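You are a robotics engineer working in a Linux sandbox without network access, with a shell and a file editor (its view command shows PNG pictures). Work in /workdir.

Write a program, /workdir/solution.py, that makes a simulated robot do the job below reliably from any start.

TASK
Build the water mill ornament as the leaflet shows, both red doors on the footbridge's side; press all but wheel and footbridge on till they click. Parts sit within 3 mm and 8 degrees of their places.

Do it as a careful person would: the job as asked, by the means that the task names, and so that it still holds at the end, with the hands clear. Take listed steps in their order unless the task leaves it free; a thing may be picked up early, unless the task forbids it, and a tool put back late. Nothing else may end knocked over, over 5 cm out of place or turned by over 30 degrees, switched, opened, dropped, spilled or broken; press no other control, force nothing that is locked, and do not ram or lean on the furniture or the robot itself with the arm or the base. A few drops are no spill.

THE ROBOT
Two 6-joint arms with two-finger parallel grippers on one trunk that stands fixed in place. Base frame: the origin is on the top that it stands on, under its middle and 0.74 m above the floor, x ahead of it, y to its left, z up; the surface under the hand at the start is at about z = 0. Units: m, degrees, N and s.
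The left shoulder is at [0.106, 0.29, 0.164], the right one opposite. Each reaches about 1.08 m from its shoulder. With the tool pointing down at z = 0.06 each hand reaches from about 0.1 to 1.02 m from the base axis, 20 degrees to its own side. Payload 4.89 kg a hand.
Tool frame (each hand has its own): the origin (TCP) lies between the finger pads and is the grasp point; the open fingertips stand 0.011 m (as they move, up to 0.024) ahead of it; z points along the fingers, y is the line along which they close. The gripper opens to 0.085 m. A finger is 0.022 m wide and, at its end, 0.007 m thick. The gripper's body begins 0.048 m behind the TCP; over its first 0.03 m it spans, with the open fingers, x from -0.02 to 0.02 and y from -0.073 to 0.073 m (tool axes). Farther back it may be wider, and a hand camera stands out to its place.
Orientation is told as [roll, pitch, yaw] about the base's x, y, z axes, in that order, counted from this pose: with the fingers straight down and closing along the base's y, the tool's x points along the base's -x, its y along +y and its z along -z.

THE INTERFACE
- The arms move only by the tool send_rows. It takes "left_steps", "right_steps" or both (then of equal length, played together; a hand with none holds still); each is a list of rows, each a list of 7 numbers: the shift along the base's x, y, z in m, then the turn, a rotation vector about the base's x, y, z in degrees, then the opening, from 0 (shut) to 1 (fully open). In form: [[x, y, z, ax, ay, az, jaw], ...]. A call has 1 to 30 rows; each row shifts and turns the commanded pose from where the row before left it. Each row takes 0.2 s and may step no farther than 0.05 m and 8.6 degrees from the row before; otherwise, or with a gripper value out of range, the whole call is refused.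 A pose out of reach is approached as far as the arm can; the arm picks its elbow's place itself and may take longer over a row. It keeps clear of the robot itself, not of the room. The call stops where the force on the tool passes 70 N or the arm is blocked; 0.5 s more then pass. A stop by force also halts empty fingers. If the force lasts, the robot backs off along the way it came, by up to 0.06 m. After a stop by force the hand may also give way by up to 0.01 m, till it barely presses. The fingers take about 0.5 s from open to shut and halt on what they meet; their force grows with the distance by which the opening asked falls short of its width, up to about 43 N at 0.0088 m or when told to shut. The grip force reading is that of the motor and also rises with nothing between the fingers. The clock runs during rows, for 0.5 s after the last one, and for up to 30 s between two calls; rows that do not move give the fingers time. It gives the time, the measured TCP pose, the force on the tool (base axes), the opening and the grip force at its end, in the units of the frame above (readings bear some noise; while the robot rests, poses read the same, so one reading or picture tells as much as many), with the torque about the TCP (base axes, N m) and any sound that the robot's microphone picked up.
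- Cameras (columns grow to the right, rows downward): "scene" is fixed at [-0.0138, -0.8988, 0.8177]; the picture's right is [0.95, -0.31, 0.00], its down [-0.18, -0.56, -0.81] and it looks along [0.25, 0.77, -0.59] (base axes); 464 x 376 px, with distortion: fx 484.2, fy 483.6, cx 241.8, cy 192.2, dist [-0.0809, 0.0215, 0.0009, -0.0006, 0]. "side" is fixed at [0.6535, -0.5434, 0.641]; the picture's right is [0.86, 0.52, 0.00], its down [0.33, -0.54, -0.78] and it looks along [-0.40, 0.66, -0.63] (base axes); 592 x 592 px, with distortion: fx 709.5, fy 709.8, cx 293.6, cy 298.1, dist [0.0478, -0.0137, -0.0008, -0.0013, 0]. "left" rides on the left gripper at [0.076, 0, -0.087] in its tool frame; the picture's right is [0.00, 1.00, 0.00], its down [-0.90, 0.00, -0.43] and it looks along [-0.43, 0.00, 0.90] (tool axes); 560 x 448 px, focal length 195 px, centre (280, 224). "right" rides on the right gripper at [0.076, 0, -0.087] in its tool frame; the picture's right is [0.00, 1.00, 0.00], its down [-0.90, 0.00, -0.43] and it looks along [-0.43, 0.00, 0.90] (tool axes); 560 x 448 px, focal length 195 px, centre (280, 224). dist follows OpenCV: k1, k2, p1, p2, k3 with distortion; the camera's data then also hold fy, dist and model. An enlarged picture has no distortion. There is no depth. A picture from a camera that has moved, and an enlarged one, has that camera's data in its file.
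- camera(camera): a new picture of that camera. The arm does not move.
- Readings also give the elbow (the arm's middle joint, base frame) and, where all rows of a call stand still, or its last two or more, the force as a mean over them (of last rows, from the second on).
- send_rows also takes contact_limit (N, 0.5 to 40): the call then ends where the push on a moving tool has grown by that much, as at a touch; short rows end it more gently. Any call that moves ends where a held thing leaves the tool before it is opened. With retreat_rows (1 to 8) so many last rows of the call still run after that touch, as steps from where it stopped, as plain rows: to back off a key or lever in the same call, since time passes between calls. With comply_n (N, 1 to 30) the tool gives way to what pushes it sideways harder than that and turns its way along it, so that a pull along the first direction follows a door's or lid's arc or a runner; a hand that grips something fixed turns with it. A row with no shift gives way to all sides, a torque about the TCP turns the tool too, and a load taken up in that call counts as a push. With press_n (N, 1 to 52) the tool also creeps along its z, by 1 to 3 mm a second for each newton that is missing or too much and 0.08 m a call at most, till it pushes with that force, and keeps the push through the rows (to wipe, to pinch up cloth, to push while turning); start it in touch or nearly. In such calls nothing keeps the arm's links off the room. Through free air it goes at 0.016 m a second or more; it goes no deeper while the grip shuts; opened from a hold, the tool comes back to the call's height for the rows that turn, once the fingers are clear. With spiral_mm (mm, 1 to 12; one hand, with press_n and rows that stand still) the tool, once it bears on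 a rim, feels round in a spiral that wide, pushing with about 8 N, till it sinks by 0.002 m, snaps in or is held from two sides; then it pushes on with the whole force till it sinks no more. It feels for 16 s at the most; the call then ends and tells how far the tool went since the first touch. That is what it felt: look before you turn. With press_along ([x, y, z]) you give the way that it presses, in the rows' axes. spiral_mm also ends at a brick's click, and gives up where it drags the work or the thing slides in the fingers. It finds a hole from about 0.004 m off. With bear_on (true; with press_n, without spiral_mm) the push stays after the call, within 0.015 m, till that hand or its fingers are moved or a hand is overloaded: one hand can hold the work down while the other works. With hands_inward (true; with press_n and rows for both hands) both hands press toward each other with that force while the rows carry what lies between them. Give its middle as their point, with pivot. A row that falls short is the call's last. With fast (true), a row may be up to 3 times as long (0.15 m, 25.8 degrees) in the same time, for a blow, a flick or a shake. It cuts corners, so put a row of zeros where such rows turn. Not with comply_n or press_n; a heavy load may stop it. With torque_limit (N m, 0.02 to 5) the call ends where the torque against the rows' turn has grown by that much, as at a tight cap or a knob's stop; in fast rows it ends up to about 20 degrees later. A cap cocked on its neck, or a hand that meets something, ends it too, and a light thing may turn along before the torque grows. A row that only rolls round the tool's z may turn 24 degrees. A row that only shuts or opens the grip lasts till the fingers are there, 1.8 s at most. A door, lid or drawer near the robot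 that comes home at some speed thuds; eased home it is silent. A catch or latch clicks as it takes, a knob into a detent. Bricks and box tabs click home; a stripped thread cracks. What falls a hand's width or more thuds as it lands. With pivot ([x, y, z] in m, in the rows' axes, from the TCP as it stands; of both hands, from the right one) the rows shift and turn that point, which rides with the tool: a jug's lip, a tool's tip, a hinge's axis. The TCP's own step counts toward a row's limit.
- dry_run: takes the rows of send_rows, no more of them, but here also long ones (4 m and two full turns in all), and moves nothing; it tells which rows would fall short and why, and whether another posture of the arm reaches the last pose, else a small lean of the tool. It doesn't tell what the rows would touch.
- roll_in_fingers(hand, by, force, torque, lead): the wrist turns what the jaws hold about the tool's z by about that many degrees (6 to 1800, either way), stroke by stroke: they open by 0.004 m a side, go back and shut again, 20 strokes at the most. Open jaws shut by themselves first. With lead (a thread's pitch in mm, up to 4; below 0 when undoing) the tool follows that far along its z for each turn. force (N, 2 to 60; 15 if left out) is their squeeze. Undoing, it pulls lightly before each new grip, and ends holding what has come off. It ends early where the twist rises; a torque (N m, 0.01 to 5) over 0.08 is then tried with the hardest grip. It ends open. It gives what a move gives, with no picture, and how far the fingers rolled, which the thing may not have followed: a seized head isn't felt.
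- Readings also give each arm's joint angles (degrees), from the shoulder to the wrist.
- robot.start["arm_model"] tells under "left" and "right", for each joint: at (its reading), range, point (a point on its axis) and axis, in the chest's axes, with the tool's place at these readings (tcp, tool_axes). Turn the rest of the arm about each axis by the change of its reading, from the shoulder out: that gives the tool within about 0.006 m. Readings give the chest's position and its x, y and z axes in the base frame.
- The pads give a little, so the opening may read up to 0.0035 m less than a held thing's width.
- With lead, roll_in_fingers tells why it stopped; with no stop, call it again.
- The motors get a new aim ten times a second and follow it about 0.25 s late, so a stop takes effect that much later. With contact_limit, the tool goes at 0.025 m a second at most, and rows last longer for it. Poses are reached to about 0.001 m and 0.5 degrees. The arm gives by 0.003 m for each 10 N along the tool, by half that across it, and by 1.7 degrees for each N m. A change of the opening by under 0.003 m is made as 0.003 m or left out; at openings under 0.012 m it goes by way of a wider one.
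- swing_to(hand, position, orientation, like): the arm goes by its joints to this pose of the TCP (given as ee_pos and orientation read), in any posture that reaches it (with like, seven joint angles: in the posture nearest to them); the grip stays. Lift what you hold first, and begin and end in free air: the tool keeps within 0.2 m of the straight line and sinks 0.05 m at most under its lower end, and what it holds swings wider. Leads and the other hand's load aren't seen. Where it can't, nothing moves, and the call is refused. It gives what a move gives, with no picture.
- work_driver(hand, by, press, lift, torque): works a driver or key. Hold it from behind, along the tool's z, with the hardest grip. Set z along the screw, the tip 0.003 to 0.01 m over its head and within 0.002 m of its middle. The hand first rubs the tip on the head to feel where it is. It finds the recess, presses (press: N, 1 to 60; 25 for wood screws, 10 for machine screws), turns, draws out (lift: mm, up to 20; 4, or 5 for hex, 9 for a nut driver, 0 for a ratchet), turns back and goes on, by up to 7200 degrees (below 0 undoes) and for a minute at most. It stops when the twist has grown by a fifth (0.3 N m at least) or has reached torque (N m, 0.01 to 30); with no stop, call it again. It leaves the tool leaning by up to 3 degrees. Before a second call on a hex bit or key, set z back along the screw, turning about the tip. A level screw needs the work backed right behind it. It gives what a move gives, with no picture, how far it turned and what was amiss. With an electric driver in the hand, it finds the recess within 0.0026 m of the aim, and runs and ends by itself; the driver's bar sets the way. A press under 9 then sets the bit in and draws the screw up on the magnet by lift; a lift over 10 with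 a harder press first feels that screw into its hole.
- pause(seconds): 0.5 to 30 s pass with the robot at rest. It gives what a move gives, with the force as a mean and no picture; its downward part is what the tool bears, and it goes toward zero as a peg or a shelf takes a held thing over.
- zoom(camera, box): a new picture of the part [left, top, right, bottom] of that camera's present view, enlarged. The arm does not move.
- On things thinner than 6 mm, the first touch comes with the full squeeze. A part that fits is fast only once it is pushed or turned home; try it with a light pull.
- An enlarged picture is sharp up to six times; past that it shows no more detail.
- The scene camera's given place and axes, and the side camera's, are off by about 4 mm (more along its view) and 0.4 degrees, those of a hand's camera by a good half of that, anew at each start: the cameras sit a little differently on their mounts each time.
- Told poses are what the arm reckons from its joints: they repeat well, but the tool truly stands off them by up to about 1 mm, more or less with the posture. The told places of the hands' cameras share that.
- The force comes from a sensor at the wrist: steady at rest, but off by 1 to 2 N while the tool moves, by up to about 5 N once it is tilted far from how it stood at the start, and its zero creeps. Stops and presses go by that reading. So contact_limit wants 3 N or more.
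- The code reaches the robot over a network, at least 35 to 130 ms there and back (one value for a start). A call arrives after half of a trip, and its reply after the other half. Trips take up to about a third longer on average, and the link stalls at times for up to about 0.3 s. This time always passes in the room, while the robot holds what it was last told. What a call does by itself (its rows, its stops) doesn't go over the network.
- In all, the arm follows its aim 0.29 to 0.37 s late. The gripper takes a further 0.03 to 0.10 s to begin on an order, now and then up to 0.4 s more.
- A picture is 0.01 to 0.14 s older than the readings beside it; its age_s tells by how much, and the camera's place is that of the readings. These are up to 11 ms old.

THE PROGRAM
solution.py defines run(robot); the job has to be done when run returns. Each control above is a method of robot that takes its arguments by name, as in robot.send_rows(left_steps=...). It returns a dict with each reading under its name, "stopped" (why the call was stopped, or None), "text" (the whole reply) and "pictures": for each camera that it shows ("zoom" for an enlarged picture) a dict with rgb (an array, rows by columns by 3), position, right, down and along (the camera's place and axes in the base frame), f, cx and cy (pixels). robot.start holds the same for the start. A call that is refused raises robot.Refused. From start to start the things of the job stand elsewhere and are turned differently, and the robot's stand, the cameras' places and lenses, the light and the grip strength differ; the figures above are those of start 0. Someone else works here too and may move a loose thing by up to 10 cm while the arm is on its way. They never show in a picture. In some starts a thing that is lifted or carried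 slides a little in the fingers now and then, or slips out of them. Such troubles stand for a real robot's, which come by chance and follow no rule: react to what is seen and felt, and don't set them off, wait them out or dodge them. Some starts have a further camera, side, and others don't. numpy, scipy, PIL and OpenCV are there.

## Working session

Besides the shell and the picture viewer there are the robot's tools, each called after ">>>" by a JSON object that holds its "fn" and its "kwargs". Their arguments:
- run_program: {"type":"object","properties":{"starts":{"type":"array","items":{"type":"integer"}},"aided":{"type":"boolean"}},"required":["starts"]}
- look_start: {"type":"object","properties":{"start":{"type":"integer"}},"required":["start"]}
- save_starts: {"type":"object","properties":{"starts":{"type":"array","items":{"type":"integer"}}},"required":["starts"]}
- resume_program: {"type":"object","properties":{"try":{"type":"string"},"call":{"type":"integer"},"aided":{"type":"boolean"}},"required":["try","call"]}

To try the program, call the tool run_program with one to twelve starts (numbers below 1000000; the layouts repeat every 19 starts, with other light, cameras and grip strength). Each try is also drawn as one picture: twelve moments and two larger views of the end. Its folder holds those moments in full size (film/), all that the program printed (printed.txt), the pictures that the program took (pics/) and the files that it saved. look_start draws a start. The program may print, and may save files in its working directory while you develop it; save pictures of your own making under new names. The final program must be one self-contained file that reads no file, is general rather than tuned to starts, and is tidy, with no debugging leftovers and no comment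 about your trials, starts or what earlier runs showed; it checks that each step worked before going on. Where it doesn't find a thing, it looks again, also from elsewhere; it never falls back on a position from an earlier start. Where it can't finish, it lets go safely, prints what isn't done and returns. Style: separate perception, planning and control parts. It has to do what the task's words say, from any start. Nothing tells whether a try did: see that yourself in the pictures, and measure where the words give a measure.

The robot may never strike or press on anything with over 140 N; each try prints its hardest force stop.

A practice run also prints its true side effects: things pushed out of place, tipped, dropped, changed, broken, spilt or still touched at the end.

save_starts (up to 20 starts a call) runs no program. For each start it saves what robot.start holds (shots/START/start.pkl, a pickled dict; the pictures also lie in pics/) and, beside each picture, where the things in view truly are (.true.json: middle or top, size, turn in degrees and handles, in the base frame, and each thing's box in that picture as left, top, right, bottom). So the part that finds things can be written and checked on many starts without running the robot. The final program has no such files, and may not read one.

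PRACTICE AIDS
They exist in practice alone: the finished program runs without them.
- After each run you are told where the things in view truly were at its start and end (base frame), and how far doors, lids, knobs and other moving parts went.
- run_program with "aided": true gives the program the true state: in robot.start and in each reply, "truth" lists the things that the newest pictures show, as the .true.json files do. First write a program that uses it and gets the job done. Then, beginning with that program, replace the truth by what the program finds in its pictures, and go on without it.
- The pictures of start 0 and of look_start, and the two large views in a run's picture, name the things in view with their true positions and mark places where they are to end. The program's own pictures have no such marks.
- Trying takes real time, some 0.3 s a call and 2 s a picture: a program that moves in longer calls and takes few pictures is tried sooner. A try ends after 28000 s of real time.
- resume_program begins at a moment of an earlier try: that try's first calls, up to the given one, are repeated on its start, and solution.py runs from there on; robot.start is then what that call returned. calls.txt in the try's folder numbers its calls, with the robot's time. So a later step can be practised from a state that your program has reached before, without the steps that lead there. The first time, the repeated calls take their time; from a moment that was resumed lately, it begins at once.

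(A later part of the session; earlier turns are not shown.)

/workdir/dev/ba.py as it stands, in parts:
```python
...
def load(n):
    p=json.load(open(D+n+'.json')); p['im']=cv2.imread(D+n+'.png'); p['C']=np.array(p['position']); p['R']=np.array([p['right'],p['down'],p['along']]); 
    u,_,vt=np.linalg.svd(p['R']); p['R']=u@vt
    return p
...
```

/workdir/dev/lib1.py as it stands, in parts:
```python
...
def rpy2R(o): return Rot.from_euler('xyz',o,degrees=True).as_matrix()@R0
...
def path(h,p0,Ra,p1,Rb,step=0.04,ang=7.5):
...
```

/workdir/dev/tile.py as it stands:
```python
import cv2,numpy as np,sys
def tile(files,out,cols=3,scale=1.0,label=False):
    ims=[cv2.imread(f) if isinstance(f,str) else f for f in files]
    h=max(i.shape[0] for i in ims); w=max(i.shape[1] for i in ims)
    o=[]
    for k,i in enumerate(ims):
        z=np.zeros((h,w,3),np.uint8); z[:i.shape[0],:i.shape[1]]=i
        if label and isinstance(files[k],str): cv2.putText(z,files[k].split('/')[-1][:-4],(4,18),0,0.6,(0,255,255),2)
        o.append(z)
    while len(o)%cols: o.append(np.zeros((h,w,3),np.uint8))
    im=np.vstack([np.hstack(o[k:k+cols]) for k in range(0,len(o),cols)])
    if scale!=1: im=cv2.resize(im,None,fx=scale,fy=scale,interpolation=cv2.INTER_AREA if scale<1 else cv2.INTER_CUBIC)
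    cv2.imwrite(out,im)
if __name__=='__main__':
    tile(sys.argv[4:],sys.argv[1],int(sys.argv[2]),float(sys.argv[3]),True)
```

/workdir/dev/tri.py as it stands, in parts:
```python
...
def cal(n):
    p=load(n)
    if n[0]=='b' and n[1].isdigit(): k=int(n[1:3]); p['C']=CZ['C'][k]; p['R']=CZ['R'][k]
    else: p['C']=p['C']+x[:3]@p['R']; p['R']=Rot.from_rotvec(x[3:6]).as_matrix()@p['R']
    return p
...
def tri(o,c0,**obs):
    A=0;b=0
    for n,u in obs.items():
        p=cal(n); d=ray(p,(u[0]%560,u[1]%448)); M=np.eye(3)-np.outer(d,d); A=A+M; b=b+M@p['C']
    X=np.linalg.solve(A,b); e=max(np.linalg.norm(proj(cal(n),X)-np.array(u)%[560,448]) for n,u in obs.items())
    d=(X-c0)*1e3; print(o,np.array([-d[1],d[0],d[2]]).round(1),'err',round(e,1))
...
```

View /workdir/view/a.png

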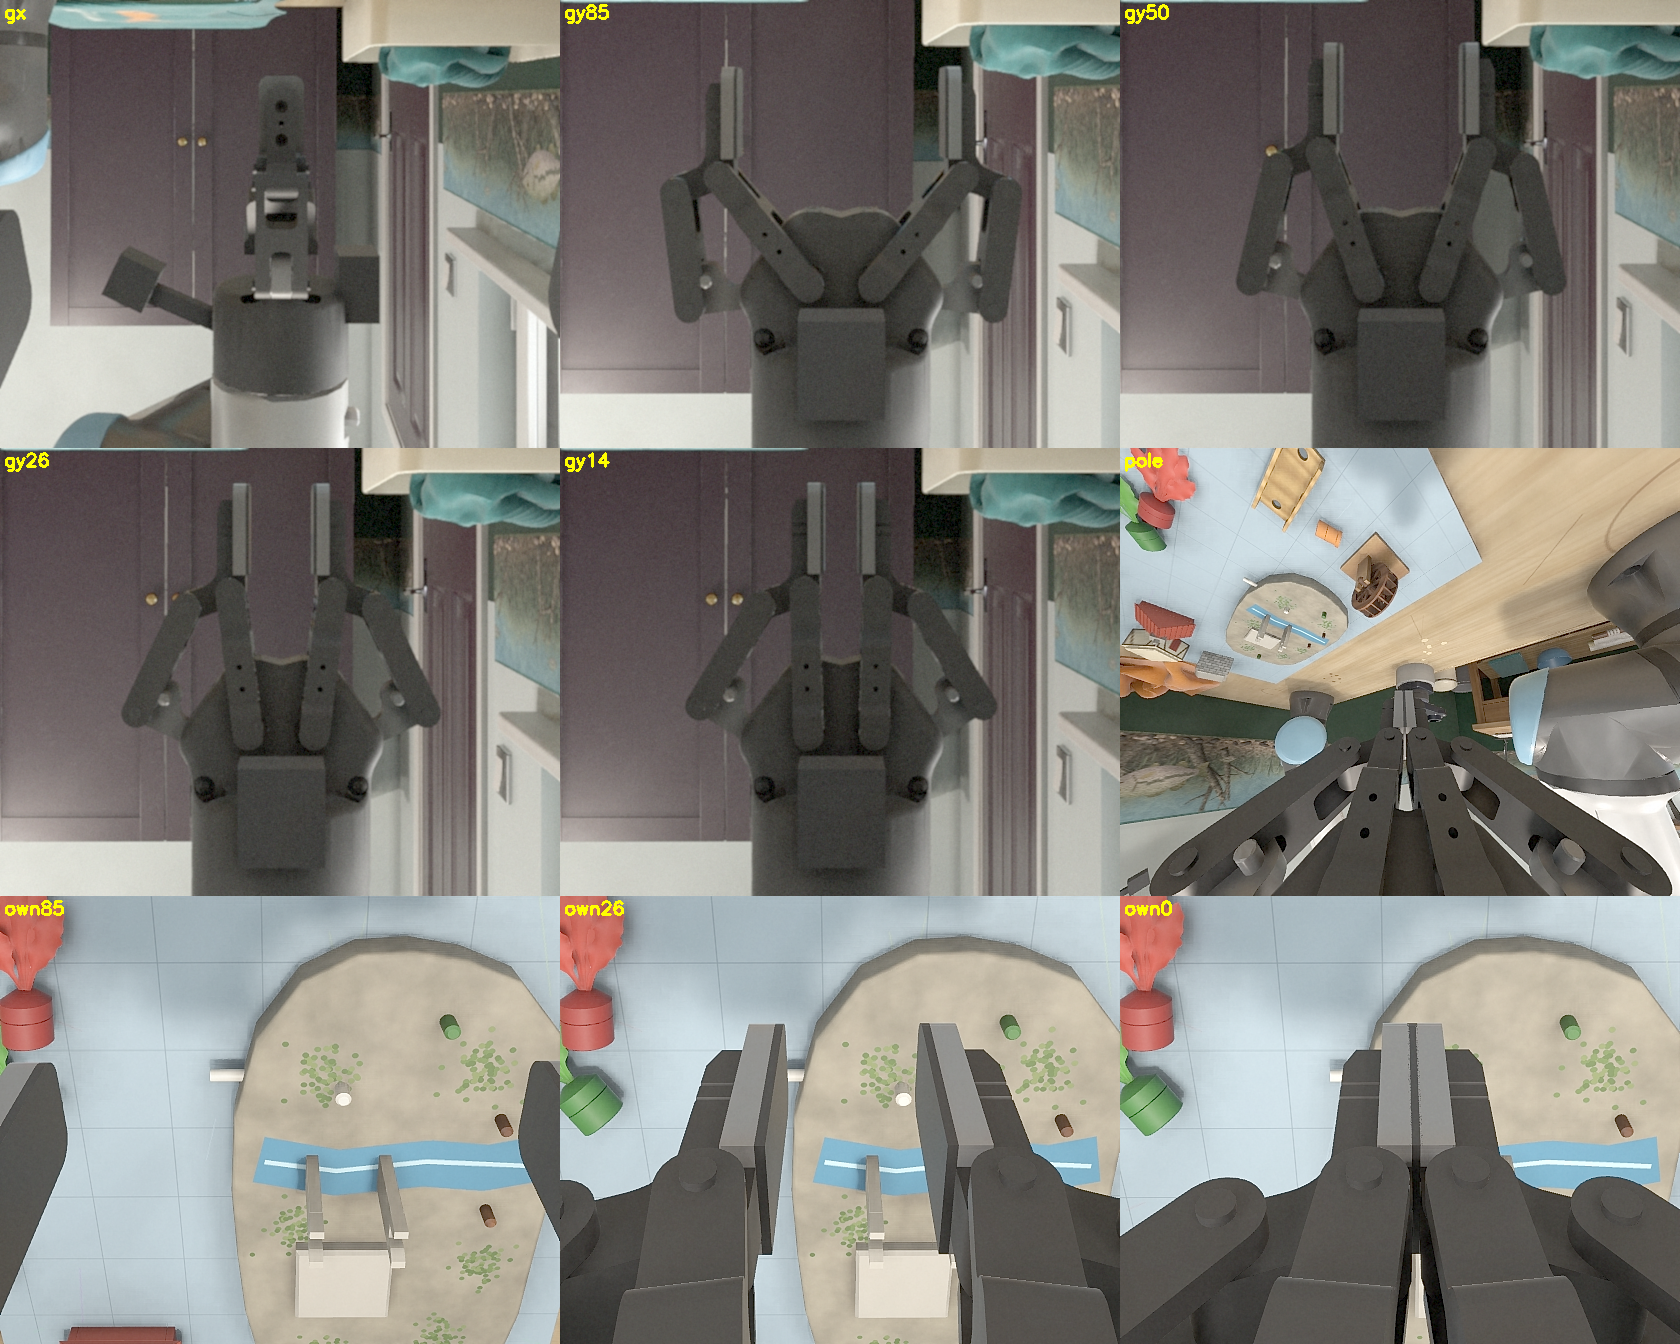

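```bash
cd /workdir/dev; cat > g.py <<'E'
import ba; from ba import *
ba.D='/workdir/runs/005_start2/'
np.set_printoptions(suppress=True)
def at(n,u,ax,val=0):
    p=load(n); R=rpy2R(p['right_orientation']); t=np.array(p['right_ee_pos'])
    d=R.T@(np.array([(u[0]%560-p['cx'])/p['f'],(u[1]%448-p['cy'])/p['f'],1])@p['R']); c=R.T@(p['C']-t)
    return ((c+d*(val*1e-3-c[ax])/d[ax])*1e3).round(1)
for nm,u,v in [('tip',(260,76),49),('tip',(304,76),49),('cam',(127,248),12),('cam',(165,265),12),('cam',(141,311),12),('cam',(102,291),12),('arm',(212,328),0),('body',(214,282),0),('body',(347,330),0),('box',(379,257),16),('box',(379,322),16),('coupl',(212,390),0),('knuck',(247,215),20),('knuck',(316,215),20)]: print(nm,at('gx',u,1,v))
for n,pts in dict(gy85=[(742,67),(720,67),(706,88),(742,157),(661,190),(676,312),(712,180),(800,208),(742,290),(752,400),(800,308),(885,420)],gy50=[(1341,43),(1323,43),(1309,62),(1341,133),(1270,160),(1237,285),(1307,150)],gy26=[(250,484),(232,484),(218,503),(250,574),(170,603),(123,716),(215,590)],gy14=[(825,483),(807,483),(793,502),(825,574),(745,600),(686,710),(790,590)]).items():
    print(n,[list(map(float,at(n,u,0,-11)[1:])) for u in pts])
E
python3 g.py
```

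```text
tip [10.3 49.  12.8]
tip [-11.3  49.   12.8]
cam [ 83.   12.  -79.1]
cam [ 62.5  12.  -88.2]
cam [  75.4   12.  -113. ]
cam [  96.5   12.  -102.3]
arm [  38.1    0.  -125.9]
body [  37.1    0.  -100.3]
body [ -36.9    0.  -126.9]
box [-52.6  16.  -82.9]
box [ -52.6   16.  -117.6]
coupl [  38.1    0.  -160.3]
knuck [ 17.9  20.  -59.9]
knuck [-18.7  20.  -59.9]
gy85 [[40.8, 12.5], [49.8, 12.5], [55.6, 3.8], [40.8, -24.6], [74.1, -38.1], [67.9, -88.2], [53.1, -34.0], [16.9, -45.5], [40.8, -79.2], [36.7, -124.3], [16.9, -86.6], [-17.9, -132.5]]
gy50 [[24.7, 22.1], [32.1, 22.1], [37.9, 14.3], [24.7, -14.9], [53.9, -26.0], [67.5, -77.3], [38.7, -21.9]]
gy26 [[12.8, 25.0], [20.2, 25.0], [26.0, 17.2], [12.8, -12.0], [45.7, -23.9], [65.0, -70.3], [27.2, -18.6]]
gy14 [[6.6, 25.3], [14.0, 25.3], [19.8, 17.5], [6.6, -12.1], [39.5, -22.8], [63.8, -68.0], [21.0, -18.7]]
```

```bash
mkdir -p /workdir/src; cd /workdir/src; cat > 10_geometry.py <<'E'
# ---------------------------------------------------------------------------
# Geometry
# ---------------------------------------------------------------------------

MM = 0.001
EX, EY, EZ = np.eye(3)


def unit(v):
    return np.asarray(v, float) / max(np.linalg.norm(v), 1e-12)


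def turn(axis, degrees):
    return Rotation.from_rotvec(unit(axis) * np.radians(degrees)).as_matrix()


def angle_between(a, b):
    return float(np.degrees(np.arccos(np.clip(unit(a) @ unit(b), -1.0, 1.0))))


def heading(v):
    return float(np.degrees(np.arctan2(v[1], v[0])))


def swing(a, b):
    """The smallest rotation that takes direction a to direction b."""
    return turn(np.cross(a, b), angle_between(a, b))


class Pose:
    """A rigid placement: x -> R x + p."""

    def __init__(self, p=(0.0, 0.0, 0.0), R=None):
        self.p = np.array(p, float)
        self.R = np.eye(3) if R is None else np.array(R, float)

    def __matmul__(self, other):
        return Pose(self.R @ other.p + self.p, self.R @ other.R)

    def __call__(self, points):
        return np.asarray(points, float) @ self.R.T + self.p

    def inverse(self):
        return Pose(-self.R.T @ self.p, self.R.T)

    def shifted(self, by):
        return Pose(self.p + by, self.R)

    def turned(self, R, about):
        return Pose(R @ (self.p - about) + about, R @ self.R)

    def gap(self, other):
        """Distance and angle (degrees) to another pose."""
        angle = Rotation.from_matrix(self.R.T @ other.R).magnitude()
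        return float(np.linalg.norm(self.p - other.p)), float(np.degrees(angle))


class Solid:
    """A convex body. `colour` names its paint; a `curved` one shows its facets only in outline."""

    def __init__(self, corners_mm, colour=None, curved=False, drawn=True):
        self.corners = np.array(corners_mm, float) * MM
        self.colour, self.drawn = colour, drawn
        hull = ConvexHull(self.corners)
        alike = np.abs(hull.equations[:, None] - hull.equations[None]).max(2) < 1e-6
        face = alike.argmax(1)
        self.planes = hull.equations[np.unique(face)]
        self.edges = []
        for a, neighbours in enumerate(hull.neighbors):
            for b in neighbours:
                if a < b and face[a] != face[b]:
                    i, j = np.intersect1d(hull.simplices[a], hull.simplices[b])
                    na, nb = hull.equations[a, :3], hull.equations[b, :3]
                    self.edges.append((i, j, na, nb, curved and na @ nb > 0.92))

    def blocks(self, points, eye):
        """Which points are hidden from the eye by this body (all in its own frame)."""
        height = points @ self.planes[:, :3].T + self.planes[:, 3] + 0.1 * MM
        rate = (eye - points) @ self.planes[:, :3].T
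        crossing = -height / np.where(np.abs(rate) < 1e-12, 1e-12, rate)
        enters = np.where(rate < 0, crossing, 0.0).max(1)
        leaves = np.where(rate >= 0, crossing, 1.0).min(1)
        return np.maximum(enters, 0.0) < np.minimum(leaves, 1.0)


def box(x, y, z, colour=None, **options):
    return Solid(list(itertools.product(x, y, z)), colour, **options)


def ring(radius, z, centre=(0.0, 0.0), sides=24):
    a = np.arange(sides) * 2 * np.pi / sides
    radius = radius * 2 / (1 + np.cos(np.pi / sides))
    return np.c_[centre[0] + radius * np.cos(a), centre[1] + radius * np.sin(a), np.full(sides, z)]


def lathe(profile, colour=None, centre=(0.0, 0.0), sides=24, axes=(0, 1, 2)):
    """A turned body from (radius, height) pairs; `axes` lays it along another axis."""
    corners = np.vstack([ring(r, z, centre, sides) for r, z in profile])
    return Solid(corners[:, list(axes)], colour, curved=True)


def outline(corners_mm, normal=None):
    """A closed line on a surface; without a normal it runs round the z axis."""
    corners = np.array(corners_mm, float) * MM
    lines = []
    for a, b in zip(corners, np.roll(corners, -1, 0)):
        lines.append((a, b, unit((a + b) * [1, 1, 0]) if normal is None else unit(normal)))
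    return lines


class Shape:
    """Solids and painted lines, with sample points along everything that shows as an edge."""

    def __init__(self, solids, lines=(), spacing=2.0):
        self.solids = list(solids)
        edges = [(s.corners[i], s.corners[j], na, nb, soft)
                 for s in self.solids if s.drawn for i, j, na, nb, soft in s.edges]
        edges += [(a, b, n, n, False) for a, b, n in lines]
        rows = []
        for a, b, na, nb, soft in edges:
            length = np.linalg.norm(b - a)
            count = max(1, round(length / (spacing * MM)))
            for k in range(count):
                weight = min(1.0, length / count / (spacing * MM) * 2)
                rows.append(np.r_[a + (b - a) * (k + 0.5) / count, (b - a) / length, na, nb, soft, weight])
        rows = np.array(rows).reshape(-1, 14)
        self.points, self.tangents = rows[:, 0:3], rows[:, 3:6]
        self.normal_a, self.normal_b = rows[:, 6:9], rows[:, 9:12]
        self.soft, self.weights = rows[:, 12] > 0, rows[:, 13]
        self.corners = np.vstack([s.corners for s in self.solids])
        self.middle = (self.corners.min(0) + self.corners.max(0)) / 2

    def hides(self, points, eye):
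        hidden = np.zeros(len(points), bool)
        for solid in self.solids:
            hidden |= solid.blocks(points, eye)
        return hidden

    def seen_from(self, eye):
        """Indices of the edge samples that an eye (in the shape's frame) can see."""
        sight = eye - self.points
        sight /= np.linalg.norm(sight, axis=1)[:, None]
        a, b = (sight * self.normal_a).sum(1), (sight * self.normal_b).sum(1)
        shown = np.flatnonzero(np.where(self.soft, a * b < 0, np.maximum(a, b) > 0.12))
        return shown[~self.hides(self.points[shown], eye)]
E
cat > 00_head.py <<'E'
"""Builds the water mill ornament: model, perception, planning, control, and the job itself."""

import functools
import itertools

import cv2
import numpy as np
from scipy import ndimage
from scipy.spatial import ConvexHull
from scipy.spatial.transform import Rotation

E
cat > 30_fit.py <<'E'
# ---------------------------------------------------------------------------
# Perception: pictures and the fitting of shapes to their edges
# ---------------------------------------------------------------------------

class View:
    """One picture with the pose of its camera and the bodies that may stand in the way."""

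    def __init__(self, picture, camera, screens=()):
        self.rgb = np.asarray(picture["rgb"])
        self.f, self.centre = picture["f"], np.array([picture["cx"], picture["cy"]]) - 0.5
        self.camera, self.screens = camera, list(screens)

    def pixels(self, points):
        local = self.camera.inverse()(points)
        return local[..., :2] / np.maximum(local[..., 2:], 1e-3) * self.f + self.centre

    def inside(self, pixels, margin=0):
        rows, columns = self.rgb.shape[:2]
        return ((pixels >= margin) & (pixels <= [columns - 1 - margin, rows - 1 - margin])).all(-1)

    def screened(self, points):
        hidden = np.zeros(len(points), bool)
        for shape, pose in self.screens:
            back = pose.inverse()
            hidden |= shape.hides(back(points), back(self.camera.p))
        return hidden

    @functools.cached_property
    def slopes(self):
        """Brightness gradients of the three channels, in units of the picture's grain."""
        tone = cv2.GaussianBlur(np.sqrt(self.rgb.astype(np.float32) + 4.0), (0, 0), 0.9)
        across, down = cv2.Scharr(tone, cv2.CV_32F, 1, 0), cv2.Scharr(tone, cv2.CV_32F, 0, 1)
        grain = max(float(np.median(np.sqrt((across ** 2 + down ** 2).sum(2)))), 0.4)
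        return across / grain, down / grain


def sample(image, pixels):
    pixels = np.asarray(pixels, np.float32)
    return cv2.remap(image, pixels[..., 0], pixels[..., 1], cv2.INTER_LINEAR, borderMode=cv2.BORDER_REPLICATE)


class Probes:
    """Short scans across the edges that a shape at a pose should show in one view."""

    def __init__(self, shape, pose, view, reach, skip=1):
        index = shape.seen_from(pose.inverse()(view.camera.p))[::skip]
        points = pose(shape.points[index])
        keep = view.inside(view.pixels(points), 4)
        keep[keep] = ~view.screened(points[keep])
        self.index, self.points = index[keep], points[keep]
        self.weights = shape.weights[self.index]
        self.at = view.pixels(self.points)
        along = view.pixels(self.points + 0.1 * MM * shape.tangents[self.index] @ pose.R.T) - self.at
        along /= np.maximum(np.linalg.norm(along, axis=1), 1e-9)[:, None]
        self.normal = np.c_[-along[:, 1], along[:, 0]]
        local = view.camera.inverse()(self.points)
        slant = -(self.normal * local[:, :2]).sum(1) / local[:, 2]
        self.pull = np.c_[self.normal, slant] @ view.camera.R.T
        self.scale = view.f / local[:, 2]
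        self.view = view
        if len(self.index):
            self._scan(reach, along)

    def _scan(self, reach, along):
        half = int(np.clip(np.ceil(reach * np.median(self.scale)), 3, 110))
        steps = np.arange(-half, half + 1)
        grid = self.at[:, None] + steps[None, :, None] * self.normal[:, None]
        across, down = (sample(g, grid) for g in self.view.slopes)
        crossing = across * self.normal[:, None, :1] + down * self.normal[:, None, 1:]
        running = across * along[:, None, :1] + down * along[:, None, 1:]
        slope = np.linalg.norm(crossing, axis=2)
        before, here, after = slope[:, :-2], slope[:, 1:-1], slope[:, 2:]
        clear = np.maximum(here - 1.5 * np.linalg.norm(running, axis=2)[:, 1:-1] - 1.0, 0.0)
        self.strength = np.where((here > before) & (here >= after), clear / (clear + 3.0), 0.0)
        fine = 0.5 * (before - after) / np.minimum(before - 2 * here + after, -1e-6)
        self.offsets = (steps[1:-1] + np.clip(fine, -0.5, 0.5)) / self.scale[:, None]

    def nearest(self, shift, width):
        """Offset and merit of the best picture edge near each probe, once it is moved by `shift`."""
        width = np.maximum(width, 0.6 / self.scale)[:, None]
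        merit = self.strength * np.exp(-0.5 * ((self.offsets - shift[:, None]) / width) ** 2)
        best = merit.argmax(1)[:, None]
        return np.take_along_axis(self.offsets, best, 1)[:, 0], np.take_along_axis(merit, best, 1)[:, 0]

    def scores(self, shifts, width):
        """Summed merit for many trial shifts (trials by probes) at once."""
        spread = max(width * float(np.median(self.scale)), 0.8)
        bell = -0.5 * (np.arange(-int(3 * spread), int(3 * spread) + 1)[None] / spread) ** 2
        table = np.exp(ndimage.grey_dilation(np.log(self.strength + 1e-4), structure=bell, mode="constant", cval=-9))
        table = np.pad(table - 0.5 * table.mean(1, keepdims=True), ((0, 0), (1, 1)))
        column = np.rint(shifts * self.scale).astype(int) + table.shape[1] // 2
        return table[np.arange(len(table)), np.clip(column, 0, table.shape[1] - 1)] @ self.weights

    def rates(self, pivot):
        """How each probe's edge moves with a shift of the shape and a turn about the pivot."""
        return np.c_[self.pull, np.cross(self.points - pivot, self.pull)]


def moved(pose, twist, pivot):
    return pose.turned(Rotation.from_rotvec(twist[3:]).as_matrix(), pivot).shifted(twist[:3])


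def freedom(shift_mm, turn_degrees, axes=np.eye(3)):
    """How far a pose may be off, along and about the given axes, as a matrix of twists."""
    spread = np.zeros((6, 6))
    spread[:3, :3] = axes * np.multiply(shift_mm, MM)
    spread[3:, 3:] = axes * np.radians(turn_degrees)
    return spread


def search_pose(shape, pose, views, spread):
    """Coarse alignment by trying many poses within the spread."""
    rng = np.random.default_rng(0)
    for shrink in (1.0, 0.4):
        pivot = pose(shape.middle)
        size = np.linalg.norm(shape.corners - shape.middle, axis=1).max()
        reach = shrink * (np.linalg.norm(spread[:3], 2) + 0.7 * size * np.linalg.norm(spread[3:], 2))
        probes = [p for p in (Probes(shape, pose, v, 2.5 * reach, skip=2) for v in views) if len(p.index)]
        if not probes:
            return pose
        rates = [p.rates(pivot) @ spread * shrink for p in probes]
        leaders = np.zeros((1, 6))
        for scatter in (1.0, 0.4, 0.2, 0.1):
            trials = np.vstack([leaders, leaders[rng.integers(len(leaders), size=1200)]
                                + scatter * rng.standard_normal((1200, 6))])
            score = sum(p.scores(trials @ r.T, 0.25 * scatter * reach) for p, r in zip(probes, rates))
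            leaders = trials[np.argsort(-score)[:12]]
        pose = moved(pose, spread @ leaders[0] * shrink, pivot)
    return pose


def refine_pose(shape, pose, views, spread, widths=(0.6, 0.35, 0.2, 0.15)):
    """Least-squares alignment to the nearest edges. Returns the pose and the share of edges found."""
    total, share = np.zeros(6), 0.0
    for width in np.multiply(widths, MM):
        pivot = pose(shape.middle)
        probes = [p for p in (Probes(shape, pose, v, 4 * width) for v in views) if len(p.index)]
        if sum(len(p.index) for p in probes) < 12:
            return pose, 0.0
        rates = [p.rates(pivot) @ spread for p in probes]
        weights = np.concatenate([p.weights for p in probes])
        all_rates, step = np.vstack(rates), np.zeros(6)
        for _ in range(4):
            found = [p.nearest(r @ step, width) for p, r in zip(probes, rates)]
            offsets, merit = (np.concatenate(column) for column in zip(*found))
            trust = weights * merit / (0.3 * MM) ** 2
            step = np.linalg.solve(all_rates.T @ (all_rates * trust[:, None]) + np.eye(6),
                                   all_rates.T @ (trust * offsets) - total)
        total += step
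        pose = moved(pose, spread @ step, pivot)
        share = float(weights @ merit / weights.sum())
    return pose, share


def fit_pose(shape, pose, views, spread):
    return refine_pose(shape, search_pose(shape, pose, views, spread), views, spread)
E
cd ../dev; cat > off.py <<'E'
import sys,glob,json,os
src=''.join(open(f).read()+'\n\n' for f in sorted(glob.glob('/workdir/src/[0-8]*.py')))
exec(compile(src,'src','exec'))
np.set_printoptions(suppress=True,linewidth=170,precision=4)
from tile import tile
def draw(view,items,scale=1,color=(255,0,255)):
    im=cv2.resize(view.rgb[:,:,::-1].copy(),None,fx=scale,fy=scale,interpolation=cv2.INTER_CUBIC)
    for shape,pose in items:
        p=Probes(shape,pose,view,0.001)
        if not len(p.index): continue
        o,m=p.nearest(np.zeros(len(p.index)),0.0002)
        for u,mm in zip(p.at,m): cv2.circle(im,tuple(int(round(x*16)) for x in (u+.5)*scale-.5),12,(0,255,0) if mm>.3 else color,-1,cv2.LINE_AA,4)
    return im
E
cat > m1.py <<'E'
from off import *
import tri
def view(n):
    p=tri.cal(n); p['rgb']=p['im'][:,:,::-1].copy(); return View(p,Pose(p['C'],p['R'].T))
if __name__=='__main__':
  P=Pose([.304,.051,.0114],turn(EZ,-90.35))@Pose([.001,.0026,0])
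  res=0.2; xs=np.arange(-140,140,res); ys=np.arange(75,-75,-res)
  G=np.stack(list(np.meshgrid(xs,ys))+[np.full((len(ys),len(xs)),18)],-1)*MM
  acc=[]
  for k in (0,2,3,4,8,9,5,7):
    for j in range(3):
        v=view(f'b{k:02d}_{j}'); u=v.pixels(P(G)); o=sample(v.rgb,u).astype(np.float32); o[~v.inside(u)]=np.nan; acc.append(o.astype(np.float16))
  m=np.nan_to_num(np.nanmedian(np.array(acc),0)).astype(np.uint8)[:,:,::-1].copy()
  cv2.imwrite('/workdir/view/a.png',m)
E
python3 m1.py 2>/dev/null
```

```text
(no output)
```

View /workdir/view/a.png

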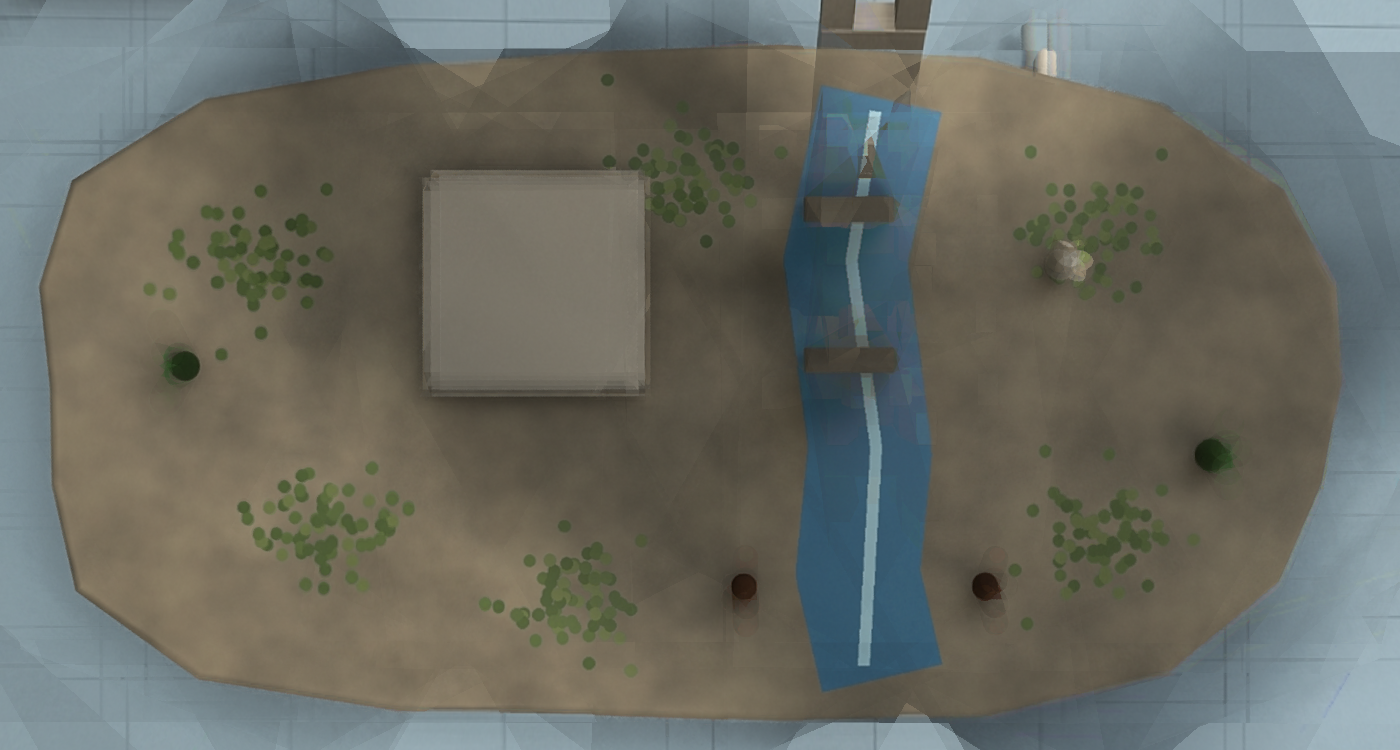

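```bash
cd /workdir/dev; cat > dims.py <<'E'
from m1 import *
def dimfit(build,prm,pose,groups,spread,cam_sig=(0.3,0.1),iters=(0.8,0.6,0.4,0.3,0.2,0.15,0.12,0.1),fixed=(),sig=1.5,quiet=False):
    """groups: list of lists of views sharing one camera pose"""
    names=[k for k in prm if k not in fixed]; p0=dict(prm); prm=dict(prm); G=len(groups); cs=np.zeros((G,6)); S=freedom(cam_sig[0],cam_sig[1]); tot=np.zeros(6)
    for w in np.multiply(iters,MM):
        sh=build(prm); D=[]
        for k in names:
            q=dict(prm); q[k]+=0.02; s2=build(q)
            from scipy.spatial import cKDTree
            d,i=cKDTree(np.c_[s2.points,.002*np.abs(s2.tangents)]).query(np.c_[sh.points,.002*np.abs(sh.tangents)])
            dd=(s2.points[i]-sh.points); dd[d>0.08*MM]=0; D.append(dd/0.02)
        D=np.array(D).reshape(len(names),-1,3) if names else np.zeros((0,len(sh.points),3)); n=len(names)+6+6*G; H=np.eye(n); g=np.zeros(n); piv=pose(sh.middle); ms=[];rs=[]
        g[:len(names)]=-np.array([prm[k]-p0[k] for k in names])/sig; g[len(names):len(names)+6]=-tot; g[len(names)+6:]=-cs.ravel()
        for gi,vs in enumerate(groups):
            for v in vs:
                p=Probes(sh,pose,v,4*w)
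                if not len(p.index): continue
                o,m=p.nearest(np.zeros(len(p.index)),w); J=np.zeros((len(o),n))
                J[:,:len(names)]=np.einsum('kni,ni->nk',D[:,p.index]@pose.R.T,p.pull)*sig
                J[:,len(names):len(names)+6]=p.rates(piv)@spread
                J[:,len(names)+6+6*gi:][:,:6]=-p.rates(v.camera.p)@S
                t=p.weights*m/(0.1*MM)**2; H+=J.T@(J*t[:,None]); g+=J.T@(t*o); ms.append(m); rs.append(o[m>.2])
        x=np.linalg.solve(H,g); sd=np.sqrt(np.diag(np.linalg.inv(H)))
        for k,dx in zip(names,x): prm[k]+=dx*sig
        tot+=x[len(names):len(names)+6]; pose=moved(pose,spread@x[len(names):len(names)+6],piv); dc=x[len(names)+6:].reshape(G,6); cs+=dc
        for vs,d in zip(groups,dc):
            for v in vs: v.camera=moved(v.camera,S@d,v.camera.p)
    if not quiet: print('merit',np.concatenate(ms).mean().round(2),'rms',(np.concatenate(rs).std()*1e3).round(3),pose.p,Rotation.from_matrix(pose.R).as_euler('xyz',degrees=True))
    if not quiet: print({k:round(float(prm[k]),2) if s*sig<0.3 else f'{prm[k]:.1f}?' for k,s in zip(names,sd)})
    return prm,pose,build(prm)
def spigot(c,half,ch,z0,z1,colour=None):
    return Solid([(c[0]+sx*h,c[1]+sy*h,z) for sx in (-1,1) for sy in (-1,1) for h,z in ((half,z0),(half,z1-ch),(half-ch,z1))],colour)
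def peg(c,r,z0,z1,ch,colour=None): return lathe([(r,z0),(r,z1-ch),(r-ch,z1)],colour,c,sides=16)
E
cat > m2.py <<'E'
from dims import *
OUT=[(40,290),(74,181),(207,100),(402,62),(600,50),(785,45),(978,57),(1165,103),(1283,186),(1336,285),(1340,385),(1320,487),(1280,583),(1170,673),(978,714),(785,720),(590,712),(398,709),(198,678),(76,590),(52,484),(49,385)]
STR=[(821,85),(942,113),(910,265),(932,455),(921,575),(942,664),(822,692),(796,580),(807,440),(784,262)]
WH=[(875,111),(852,262),(876,445),(864,666)]
prm=dict(top=18,plx=-32.8,ply=18.3,plh=21.5,plc=1.2,plz=22.6,wx=30,wy=18,ww=9,wi=12.6,wo=17.6,nz=48.4,tz=57.6,nb=3.7,nt=5.7,nm=3.7,nmz=53,
 g1x=-103,g1y=1.8,g2x=102,g2y=-16,ax=72.5,ay=22,b1x=8.8,b1y=-42.3,b2x=57,b2y=-42.3,gr=3,gz=26,gc=.8,ar=2.8,az=24.5,ac=.8,br=2.5,bz=26,bc=.8,ww2=1.2)
for nm,L in (('o',OUT),('s',STR),('w',WH)):
    for i,(u,v) in enumerate(L): prm[f'{nm}{i}x']=-140+.2*u; prm[f'{nm}{i}y']=75-.2*v
def build(q):
    L=lambda nm,n:np.array([(q[f'{nm}{i}x'],q[f'{nm}{i}y'],q['top']) for i in range(n)])
    o=L('o',len(OUT)); S=[Solid(np.vstack([o,o*[1,1,0]]),drawn=False),spigot((q['plx'],q['ply']),q['plh'],q['plc'],q['top'],q['plz'])]
    for s in (-1,1):
        y=(q['wy']+s*q['wi'],q['wy']+s*q['wo']); S.append(box((q['wx']-q['ww'],q['wx']+q['ww']),y,(q['top'],q['nz'])))
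        for t in (-1,1): S.append(Solid([(q['wx']+t*a,b,z) for b in y for a,z in ((q['nb'],q['nz']),(q['ww'],q['nz']),(q['ww'],q['tz']),(q['nt'],q['tz']),(q['nb'],q['nmz']))]))
    for k in ('g1','g2','a','b1','b2'): S.append(peg((q[k+'x'],q[k+'y']),q[k[0]+'r'],q['top'],q[k[0]+'z'],q[k[0]+'c']))
    w=L('w',4)
    return Shape(S,outline(o,EZ)+outline(L('s',10),EZ)+outline(np.vstack([w+[q['ww2'],0,0],w[::-1]-[q['ww2'],0,0]]),EZ))
groups=[[view(f'b{k:02d}_{j}') for j in range(3)] for k in range(11)]
P=Pose([.304,.051,.0114],turn(EZ,-90.35))@Pose([.001,.0026,0])
prm,P,sh=dimfit(build,prm,P,groups,freedom(1,.5),cam_sig=(0.2,0.05),fixed=('top','nm'))
tile([draw(groups[k][j],[(sh,P)],1.5) for k,j in ((7,1),(5,2),(2,1),(10,1))],'/workdir/view/a.png',2)
E
time python3 m2.py
```

```text
merit 0.65 rms 0.073 [0.3067 0.0502 0.013 ] [ -0.0302   0.2637 -90.2755]
{'plx': -32.35, 'ply': 17.86, 'plh': 21.45, 'plc': 1.52, 'plz': 23.95, 'wx': 29.76, 'wy': 17.85, 'ww': 8.92, 'wi': 12.51, 'wo': 17.52, 'nz': 48.55, 'tz': 57.74, 'nb': 3.56, 'nt': 5.78, 'nmz': 53.68, 'g1x': -102.39, 'g1y': 1.86, 'g2x': 101.64, 'g2y': -16.16, 'ax': 71.68, 'ay': 21.86, 'b1x': 8.68, 'b1y': -42.18, 'b2x': 56.69, 'b2y': -42.18, 'gr': 3.02, 'gz': 26.98, 'gc': 1.01, 'ar': 3.05, 'az': 25.96, 'ac': 1.03, 'br': 2.54, 'bz': 26.86, 'bc': 1.04, 'ww2': 1.18, 'o0x': -131.28, 'o0y': 17.79, 'o1x': -124.69, 'o1y': 38.82, 'o2x': -98.09, 'o2y': 55.01, 'o3x': '-59.1?', 'o3y': 61.8, 'o4x': '-19.7?', 'o4y': 64.56, 'o5x': '15.7?', 'o5y': 65.8, 'o6x': 55.17, 'o6y': 63.51, 'o7x': 92.21, 'o7y': 54.0, 'o8x': 116.49, 'o8y': 37.23, 'o9x': 126.95, 'o9y': 17.63, 'o10x': 128.19, 'o10y': -1.97, 'o11x': 124.55, 'o11y': -21.22, 'o12x': 115.81, 'o12y': -41.48, 'o13x': 93.92, 'o13y': -59.38, 'o14x': 55.46, 'o14y': -68.61, 'o15x': '17.2?', 'o15y':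 -69.24, 'o16x': '-22.7?', 'o16y': -67.8, 'o17x': -59.02, 'o17y': -66.99, 'o18x': -99.9, 'o18y': -60.32, 'o19x': -124.08, 'o19y': -42.79, 'o20x': -128.81, 'o20y': -21.62, 'o21x': -129.15, 'o21y': '-2.0?', 's0x': 24.25, 's0y': 57.65, 's1x': 48.19, 's1y': 52.28, 's2x': 41.46, 's2y': 21.99, 's3x': 46.24, 's3y': -15.01, 's4x': 43.86, 's4y': -39.03, 's5x': 48.16, 's5y': -57.77, 's6x': 24.2, 's6y': -63.29, 's7x': 18.91, 's7y': -40.14, 's8x': 21.46, 's8y': -14.21, 's9x': 16.63, 's9y': 23.26, 'w0x': 35.06, 'w0y': 52.46, 'w1x': 30.21, 'w1y': 22.59, 'w2x': 35.05, 'w2y': -14.59, 'w3x': 32.53, 'w3y': -58.06}
real	0m40.161s
user	0m43.796s
sys	0m0.408s
```

View /workdir/view/a.png

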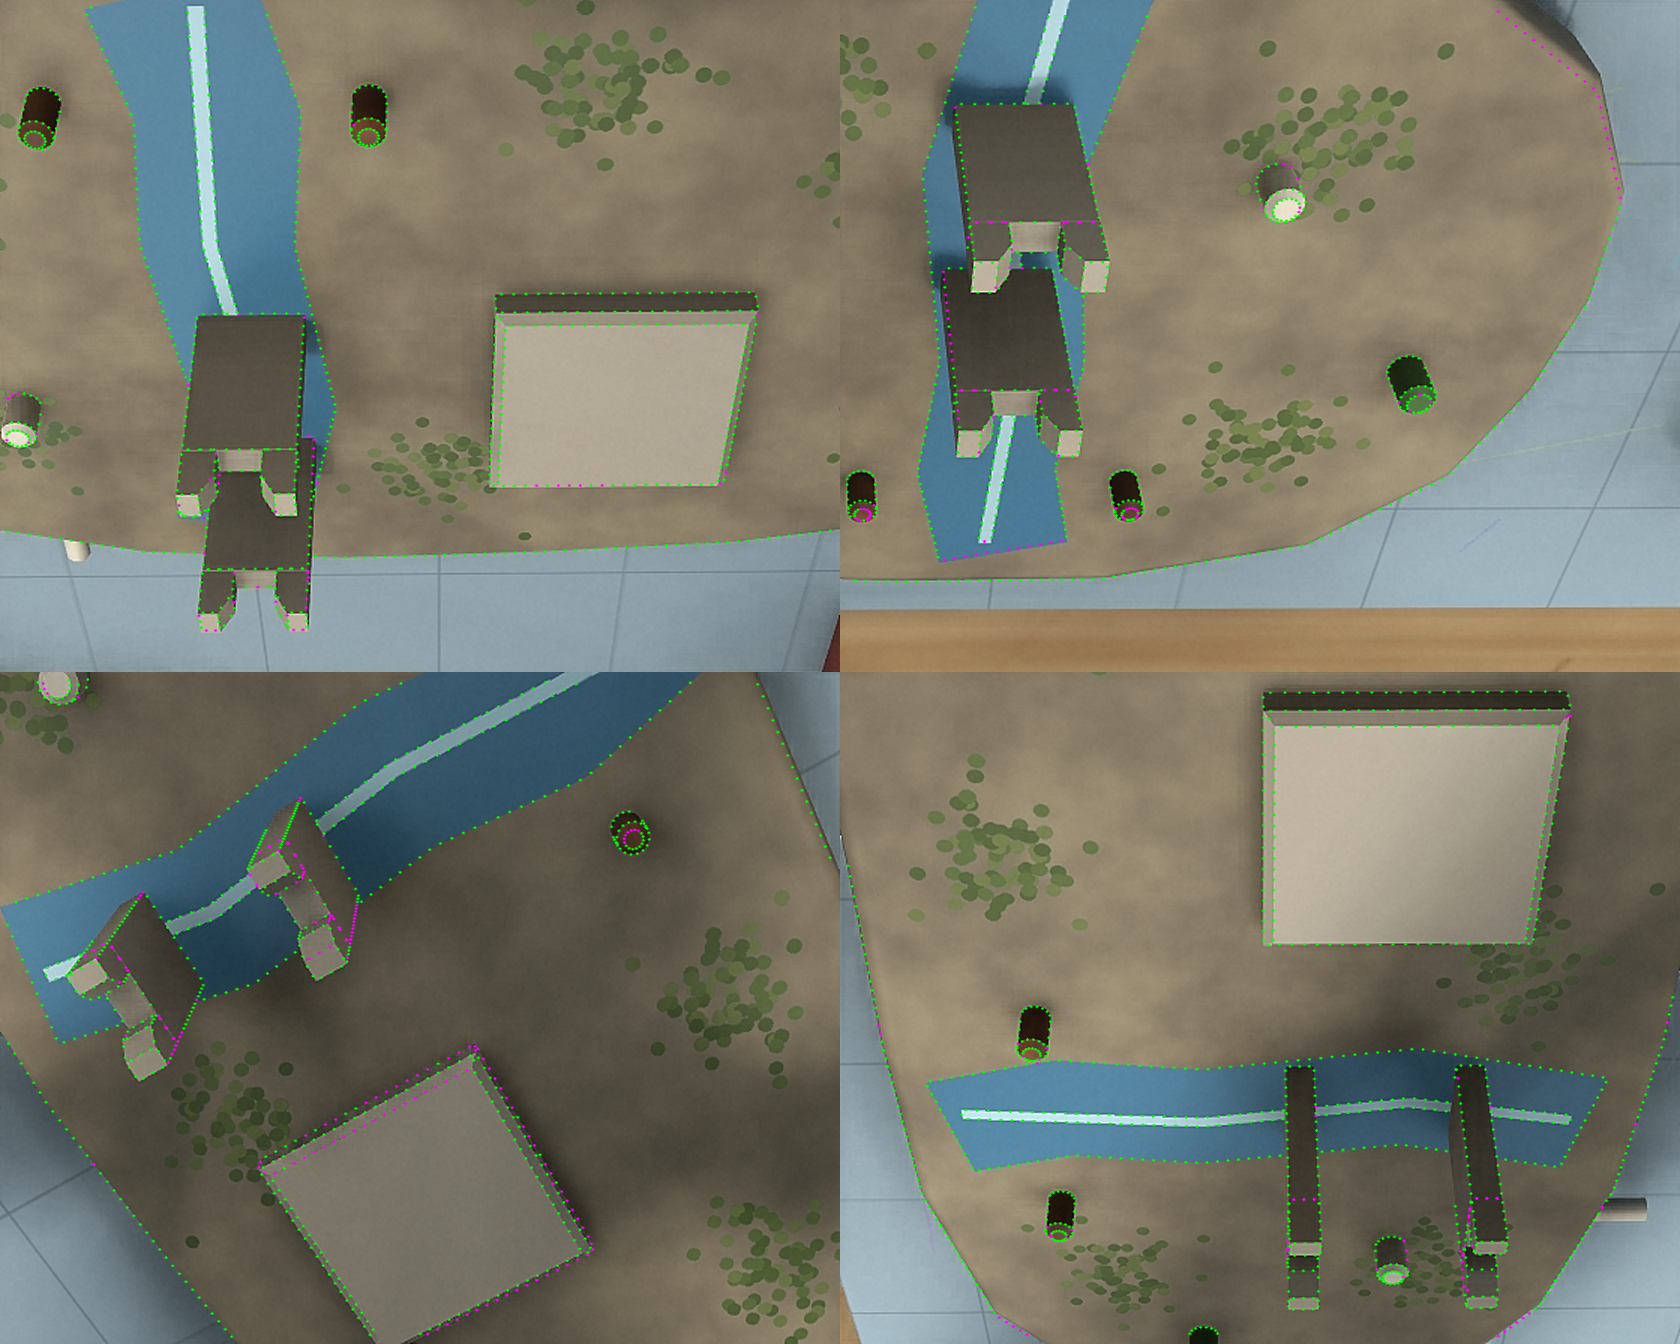

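```bash
cd /workdir/dev; cat > m3.py <<'E'
from dims import *
def V(nm): return [[view(f'{nm}{k}')] for k in range(4) if os.path.exists(tri.D+f'{nm}{k}.png')]
def go(nm,build,prm,P,S=None,fixed=()):
    G=V(nm); sh=build(prm); S=freedom((1.5,1.5,1.5),(.3,.3,1.5)) if S is None else S
    P=fit_pose(sh,P,[g[0] for g in G],S)[0]
    for g in G:
        Q=fit_pose(sh,P,g,freedom(.6,.05))[0]; g[0].camera=P@Q.inverse()@g[0].camera
    print(nm); prm,P,sh=dimfit(build,prm,P,G,S,cam_sig=(.4,.1),fixed=fixed)
    return [draw(g[0],[(sh,P)]) for g in G[:3]]
def storey(q): return Shape([box((-q['h'],q['h']),(-q['h'],q['h']),(0,q['z'])),spigot((0,0),q['s'],q['c'],q['z'],q['t'])],outline([(-q['d'],-q['h'],q['d0']),(q['d'],-q['h'],q['d0']),(q['d'],-q['h'],q['d1']),(-q['d'],-q['h'],q['d1'])],-EY))
def roof(q):
    return Shape([box((-q['sx'],q['sx']),(-q['sy'],q['sy']),(0,q['ez'])),Solid([(x,y,z) for x in (-q['x'],q['x']) for y,z in ((-q['ey'],q['ez']),(q['ey'],q['ez']),(0,q['rz']))]),
      box((q['cx']-q['ch'],q['cx']+q['ch']),(-q['ch'],q['ch']),(22,q['cz'])),peg((q['px'],0),q['pr'],q['cz'],q['pz'],q['pc'])])
def wheel(q):
    A=(0,2,1)
    return Shape([lathe([(q['r'],s*q['i']),(q['r'],s*q['o'])],sides=32,axes=A) for s in (-1,1)]+[lathe([(q['a']-.5,-q['l']),(q['a'],-q['l']+.5),(q['a'],q['l']-.5),(q['a']-.5,q['l'])],axes=A,sides=16)])
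def rest(q):
    S=[box((-q['x'],q['x']),(-q['y'],q['y']),(0,q['z']))]
    for s in (-1,1): S.append(box((-q['w'],q['w']),(s*q['i'],s*q['o']),(q['z'],q['t'])))
    w=wheel(dict(r=28,i=8,o=10,a=3,l=21))
    for s in w.solids: S.append(Solid(s.corners/MM+[0,0,q['az']],curved=True))
    return Shape(S)
def bridge(q):
    S=[box((-q['x'],q['x']),(-q['y'],q['y']),(0,q['z']))]
    for s in (-1,1):
        S.append(box((-q['rx'],q['rx']),(s*q['ri'],s*q['ro']),(q['r0'],q['r1'])))
        for k in range(-2,3): S.append(box((k*q['p']-q['pw'],k*q['p']+q['pw']),(s*q['pi'],s*q['po']),(q['z'],q['r0'])))
    return Shape(S,sum([outline(ring(q['hr'],q['z'],(s*q['hx'],0),16),EZ) for s in (-1,1)],[]))
def groove(r,q): return outline(ring(r,q['g']-q['gw']))+outline(ring(r,q['g']+q['gw']))
def air(q): return Shape([lathe([(q['r']-q['c'],0),(q['r'],q['c']),(q['r'],q['l']-q['c2']),(q['r']-q['c2'],q['l'])])],groove(q['r'],q)+outline(ring(q['h'],0),-EZ))
def plant(q): return Shape([lathe([(q['r']-q['c'],0),(q['r'],q['c']),(q['r'],q['l']),(q['r2'],q['l2'])])],groove(q['r'],q)+outline(ring(q['h'],0),-EZ))
def pot(q): return Shape([lathe([(q['r']-q['c'],0),(q['r'],q['c']),(q['r'],q['l1'])]),lathe([(q['r'],q['l1']),(q['f'],q['l2']),(q['f'],q['l'])])],groove(q['r'],q)+outline(ring(q['h'],0),-EZ)+outline(ring(q['t'],q['l']),EZ))
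def lying(c,az,tilt,mid):
    R=turn(EZ,az)@turn(EY,tilt); return Pose(np.array(c)-R@[0,0,mid*MM],R)
if __name__=='__main__':
  z=0.0115; ims=[]
  ims+=go('ti',storey,dict(h=25,z=34,s=21.5,c=1.5,t=39,d=6.5,d0=1,d1=24),Pose([.436,.254,z],turn(EZ,-46)))
  ims+=go('st',storey,dict(h=25,z=40,s=21.5,c=1.5,t=45,d=7,d0=1,d1=24),Pose([.353,.281,z],turn(EZ,-174)))
  ims+=go('ro',roof,dict(sx=26,sy=26.5,ez=7.5,x=26,ey=31,rz=34,cx=-16,ch=7.5,cz=35,px=-16,pr=3,pz=42,pc=1),Pose([.434,.168,z],turn(EZ,-90)))
  tile(ims,'/workdir/view/a.png',3); ims=[]
  ims+=go('wh',wheel,dict(r=28,i=8,o=10,a=3,l=21),Pose([.284,-.148,.0495],turn(EZ,-90)),freedom(1.5,(.1,.1,1.5)))
  go('wh',rest,dict(x=30,y=28,z=4,w=9,i=12.5,o=17.5,t=44,az=38),Pose([.284,-.148,z],turn(EZ,-90)))
  ims+=go('br',bridge,dict(x=32,y=13,z=4.5,rx=32,ri=10,ro=13,r0=16,r1=19,p=14.8,pw=1.8,pi=10,po=13,hr=3.3,hx=24),Pose([.384,-.153,z],turn(EZ,-90)))
  ims+=go('gp',plant,dict(r=9.5,c=.8,l=16.5,r2=4,l2=21,g=10.5,gw=.2,h=3.3),lying([.472,-.032,.0175],37-90,98,39),freedom(2,3))
  tile(ims,'/workdir/view/b.png',3)
E
time python3 m3.py
```

```text
ti
merit 0.71 rms 0.05 [0.4371 0.2533 0.0125] [  0.3466   0.1183 -46.3158]
{'h': 25.0, 'z': 33.9, 's': 21.43, 'c': 1.48, 't': 39.02, 'd': 6.65, 'd0': 0.04, 'd1': 24.86}
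st
merit 0.64 rms 0.059 [0.3534 0.2802 0.0134] [  -0.2354   -0.3367 -174.2184]
{'h': 24.99, 'z': 39.95, 's': 21.42, 'c': 1.49, 't': 44.98, 'd': '7.0?', 'd0': '1.0?', 'd1': '24.0?'}
ro
merit 0.64 rms 0.052 [0.4342 0.1674 0.012 ] [ -0.0672   0.414  -90.236 ]
{'sx': 25.89, 'sy': 26.88, 'ez': 7.88, 'x': 25.99, 'ey': 30.98, 'rz': 33.79, 'cx': -15.87, 'ch': 7.91, 'cz': 34.65, 'px': -15.98, 'pr': 2.99, 'pz': 41.85, 'pc': 0.99}
wh
merit 0.41 rms 0.053 [ 0.2847 -0.1484  0.0492] [ -0.0806  -0.1672 -90.2332]
{'r': 27.97, 'i': 8.0, 'o': 10.06, 'a': 3.03, 'l': 21.27}
wh
merit 0.4 rms 0.083 [ 0.2844 -0.1484  0.0099] [ -0.292    0.1767 -90.5083]
{'x': 30.03, 'y': 28.01, 'z': 5.45, 'w': 9.11, 'i': 12.9, 'o': 18.09, 't': 44.46, 'az': 38.37}
br
merit 0.65 rms 0.07 [ 0.383  -0.1529  0.0115] [  0.1748   0.4082 -90.3082]
{'x': 31.97, 'y': 12.89, 'z': 4.54, 'rx': 31.93, 'ri': 10.56, 'ro': 12.93, 'r0': 15.09, 'r1': 18.55, 'p': 14.98, 'pw': 2.03, 'pi': 10.61, 'po': 12.9, 'hr': 3.54, 'hx': 24.02}
gp
merit 0.6 rms 0.056 [ 0.4491 -0.0022  0.0234] [-175.9539   81.5046  130.472 ]
{'r': 9.47, 'c': 0.6, 'l': 17.02, 'r2': 4.04, 'l2': 20.98, 'g': 10.72, 'gw': 0.32, 'h': 3.34}
real	0m14.154s
user	0m16.945s
sys	0m0.148s
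```

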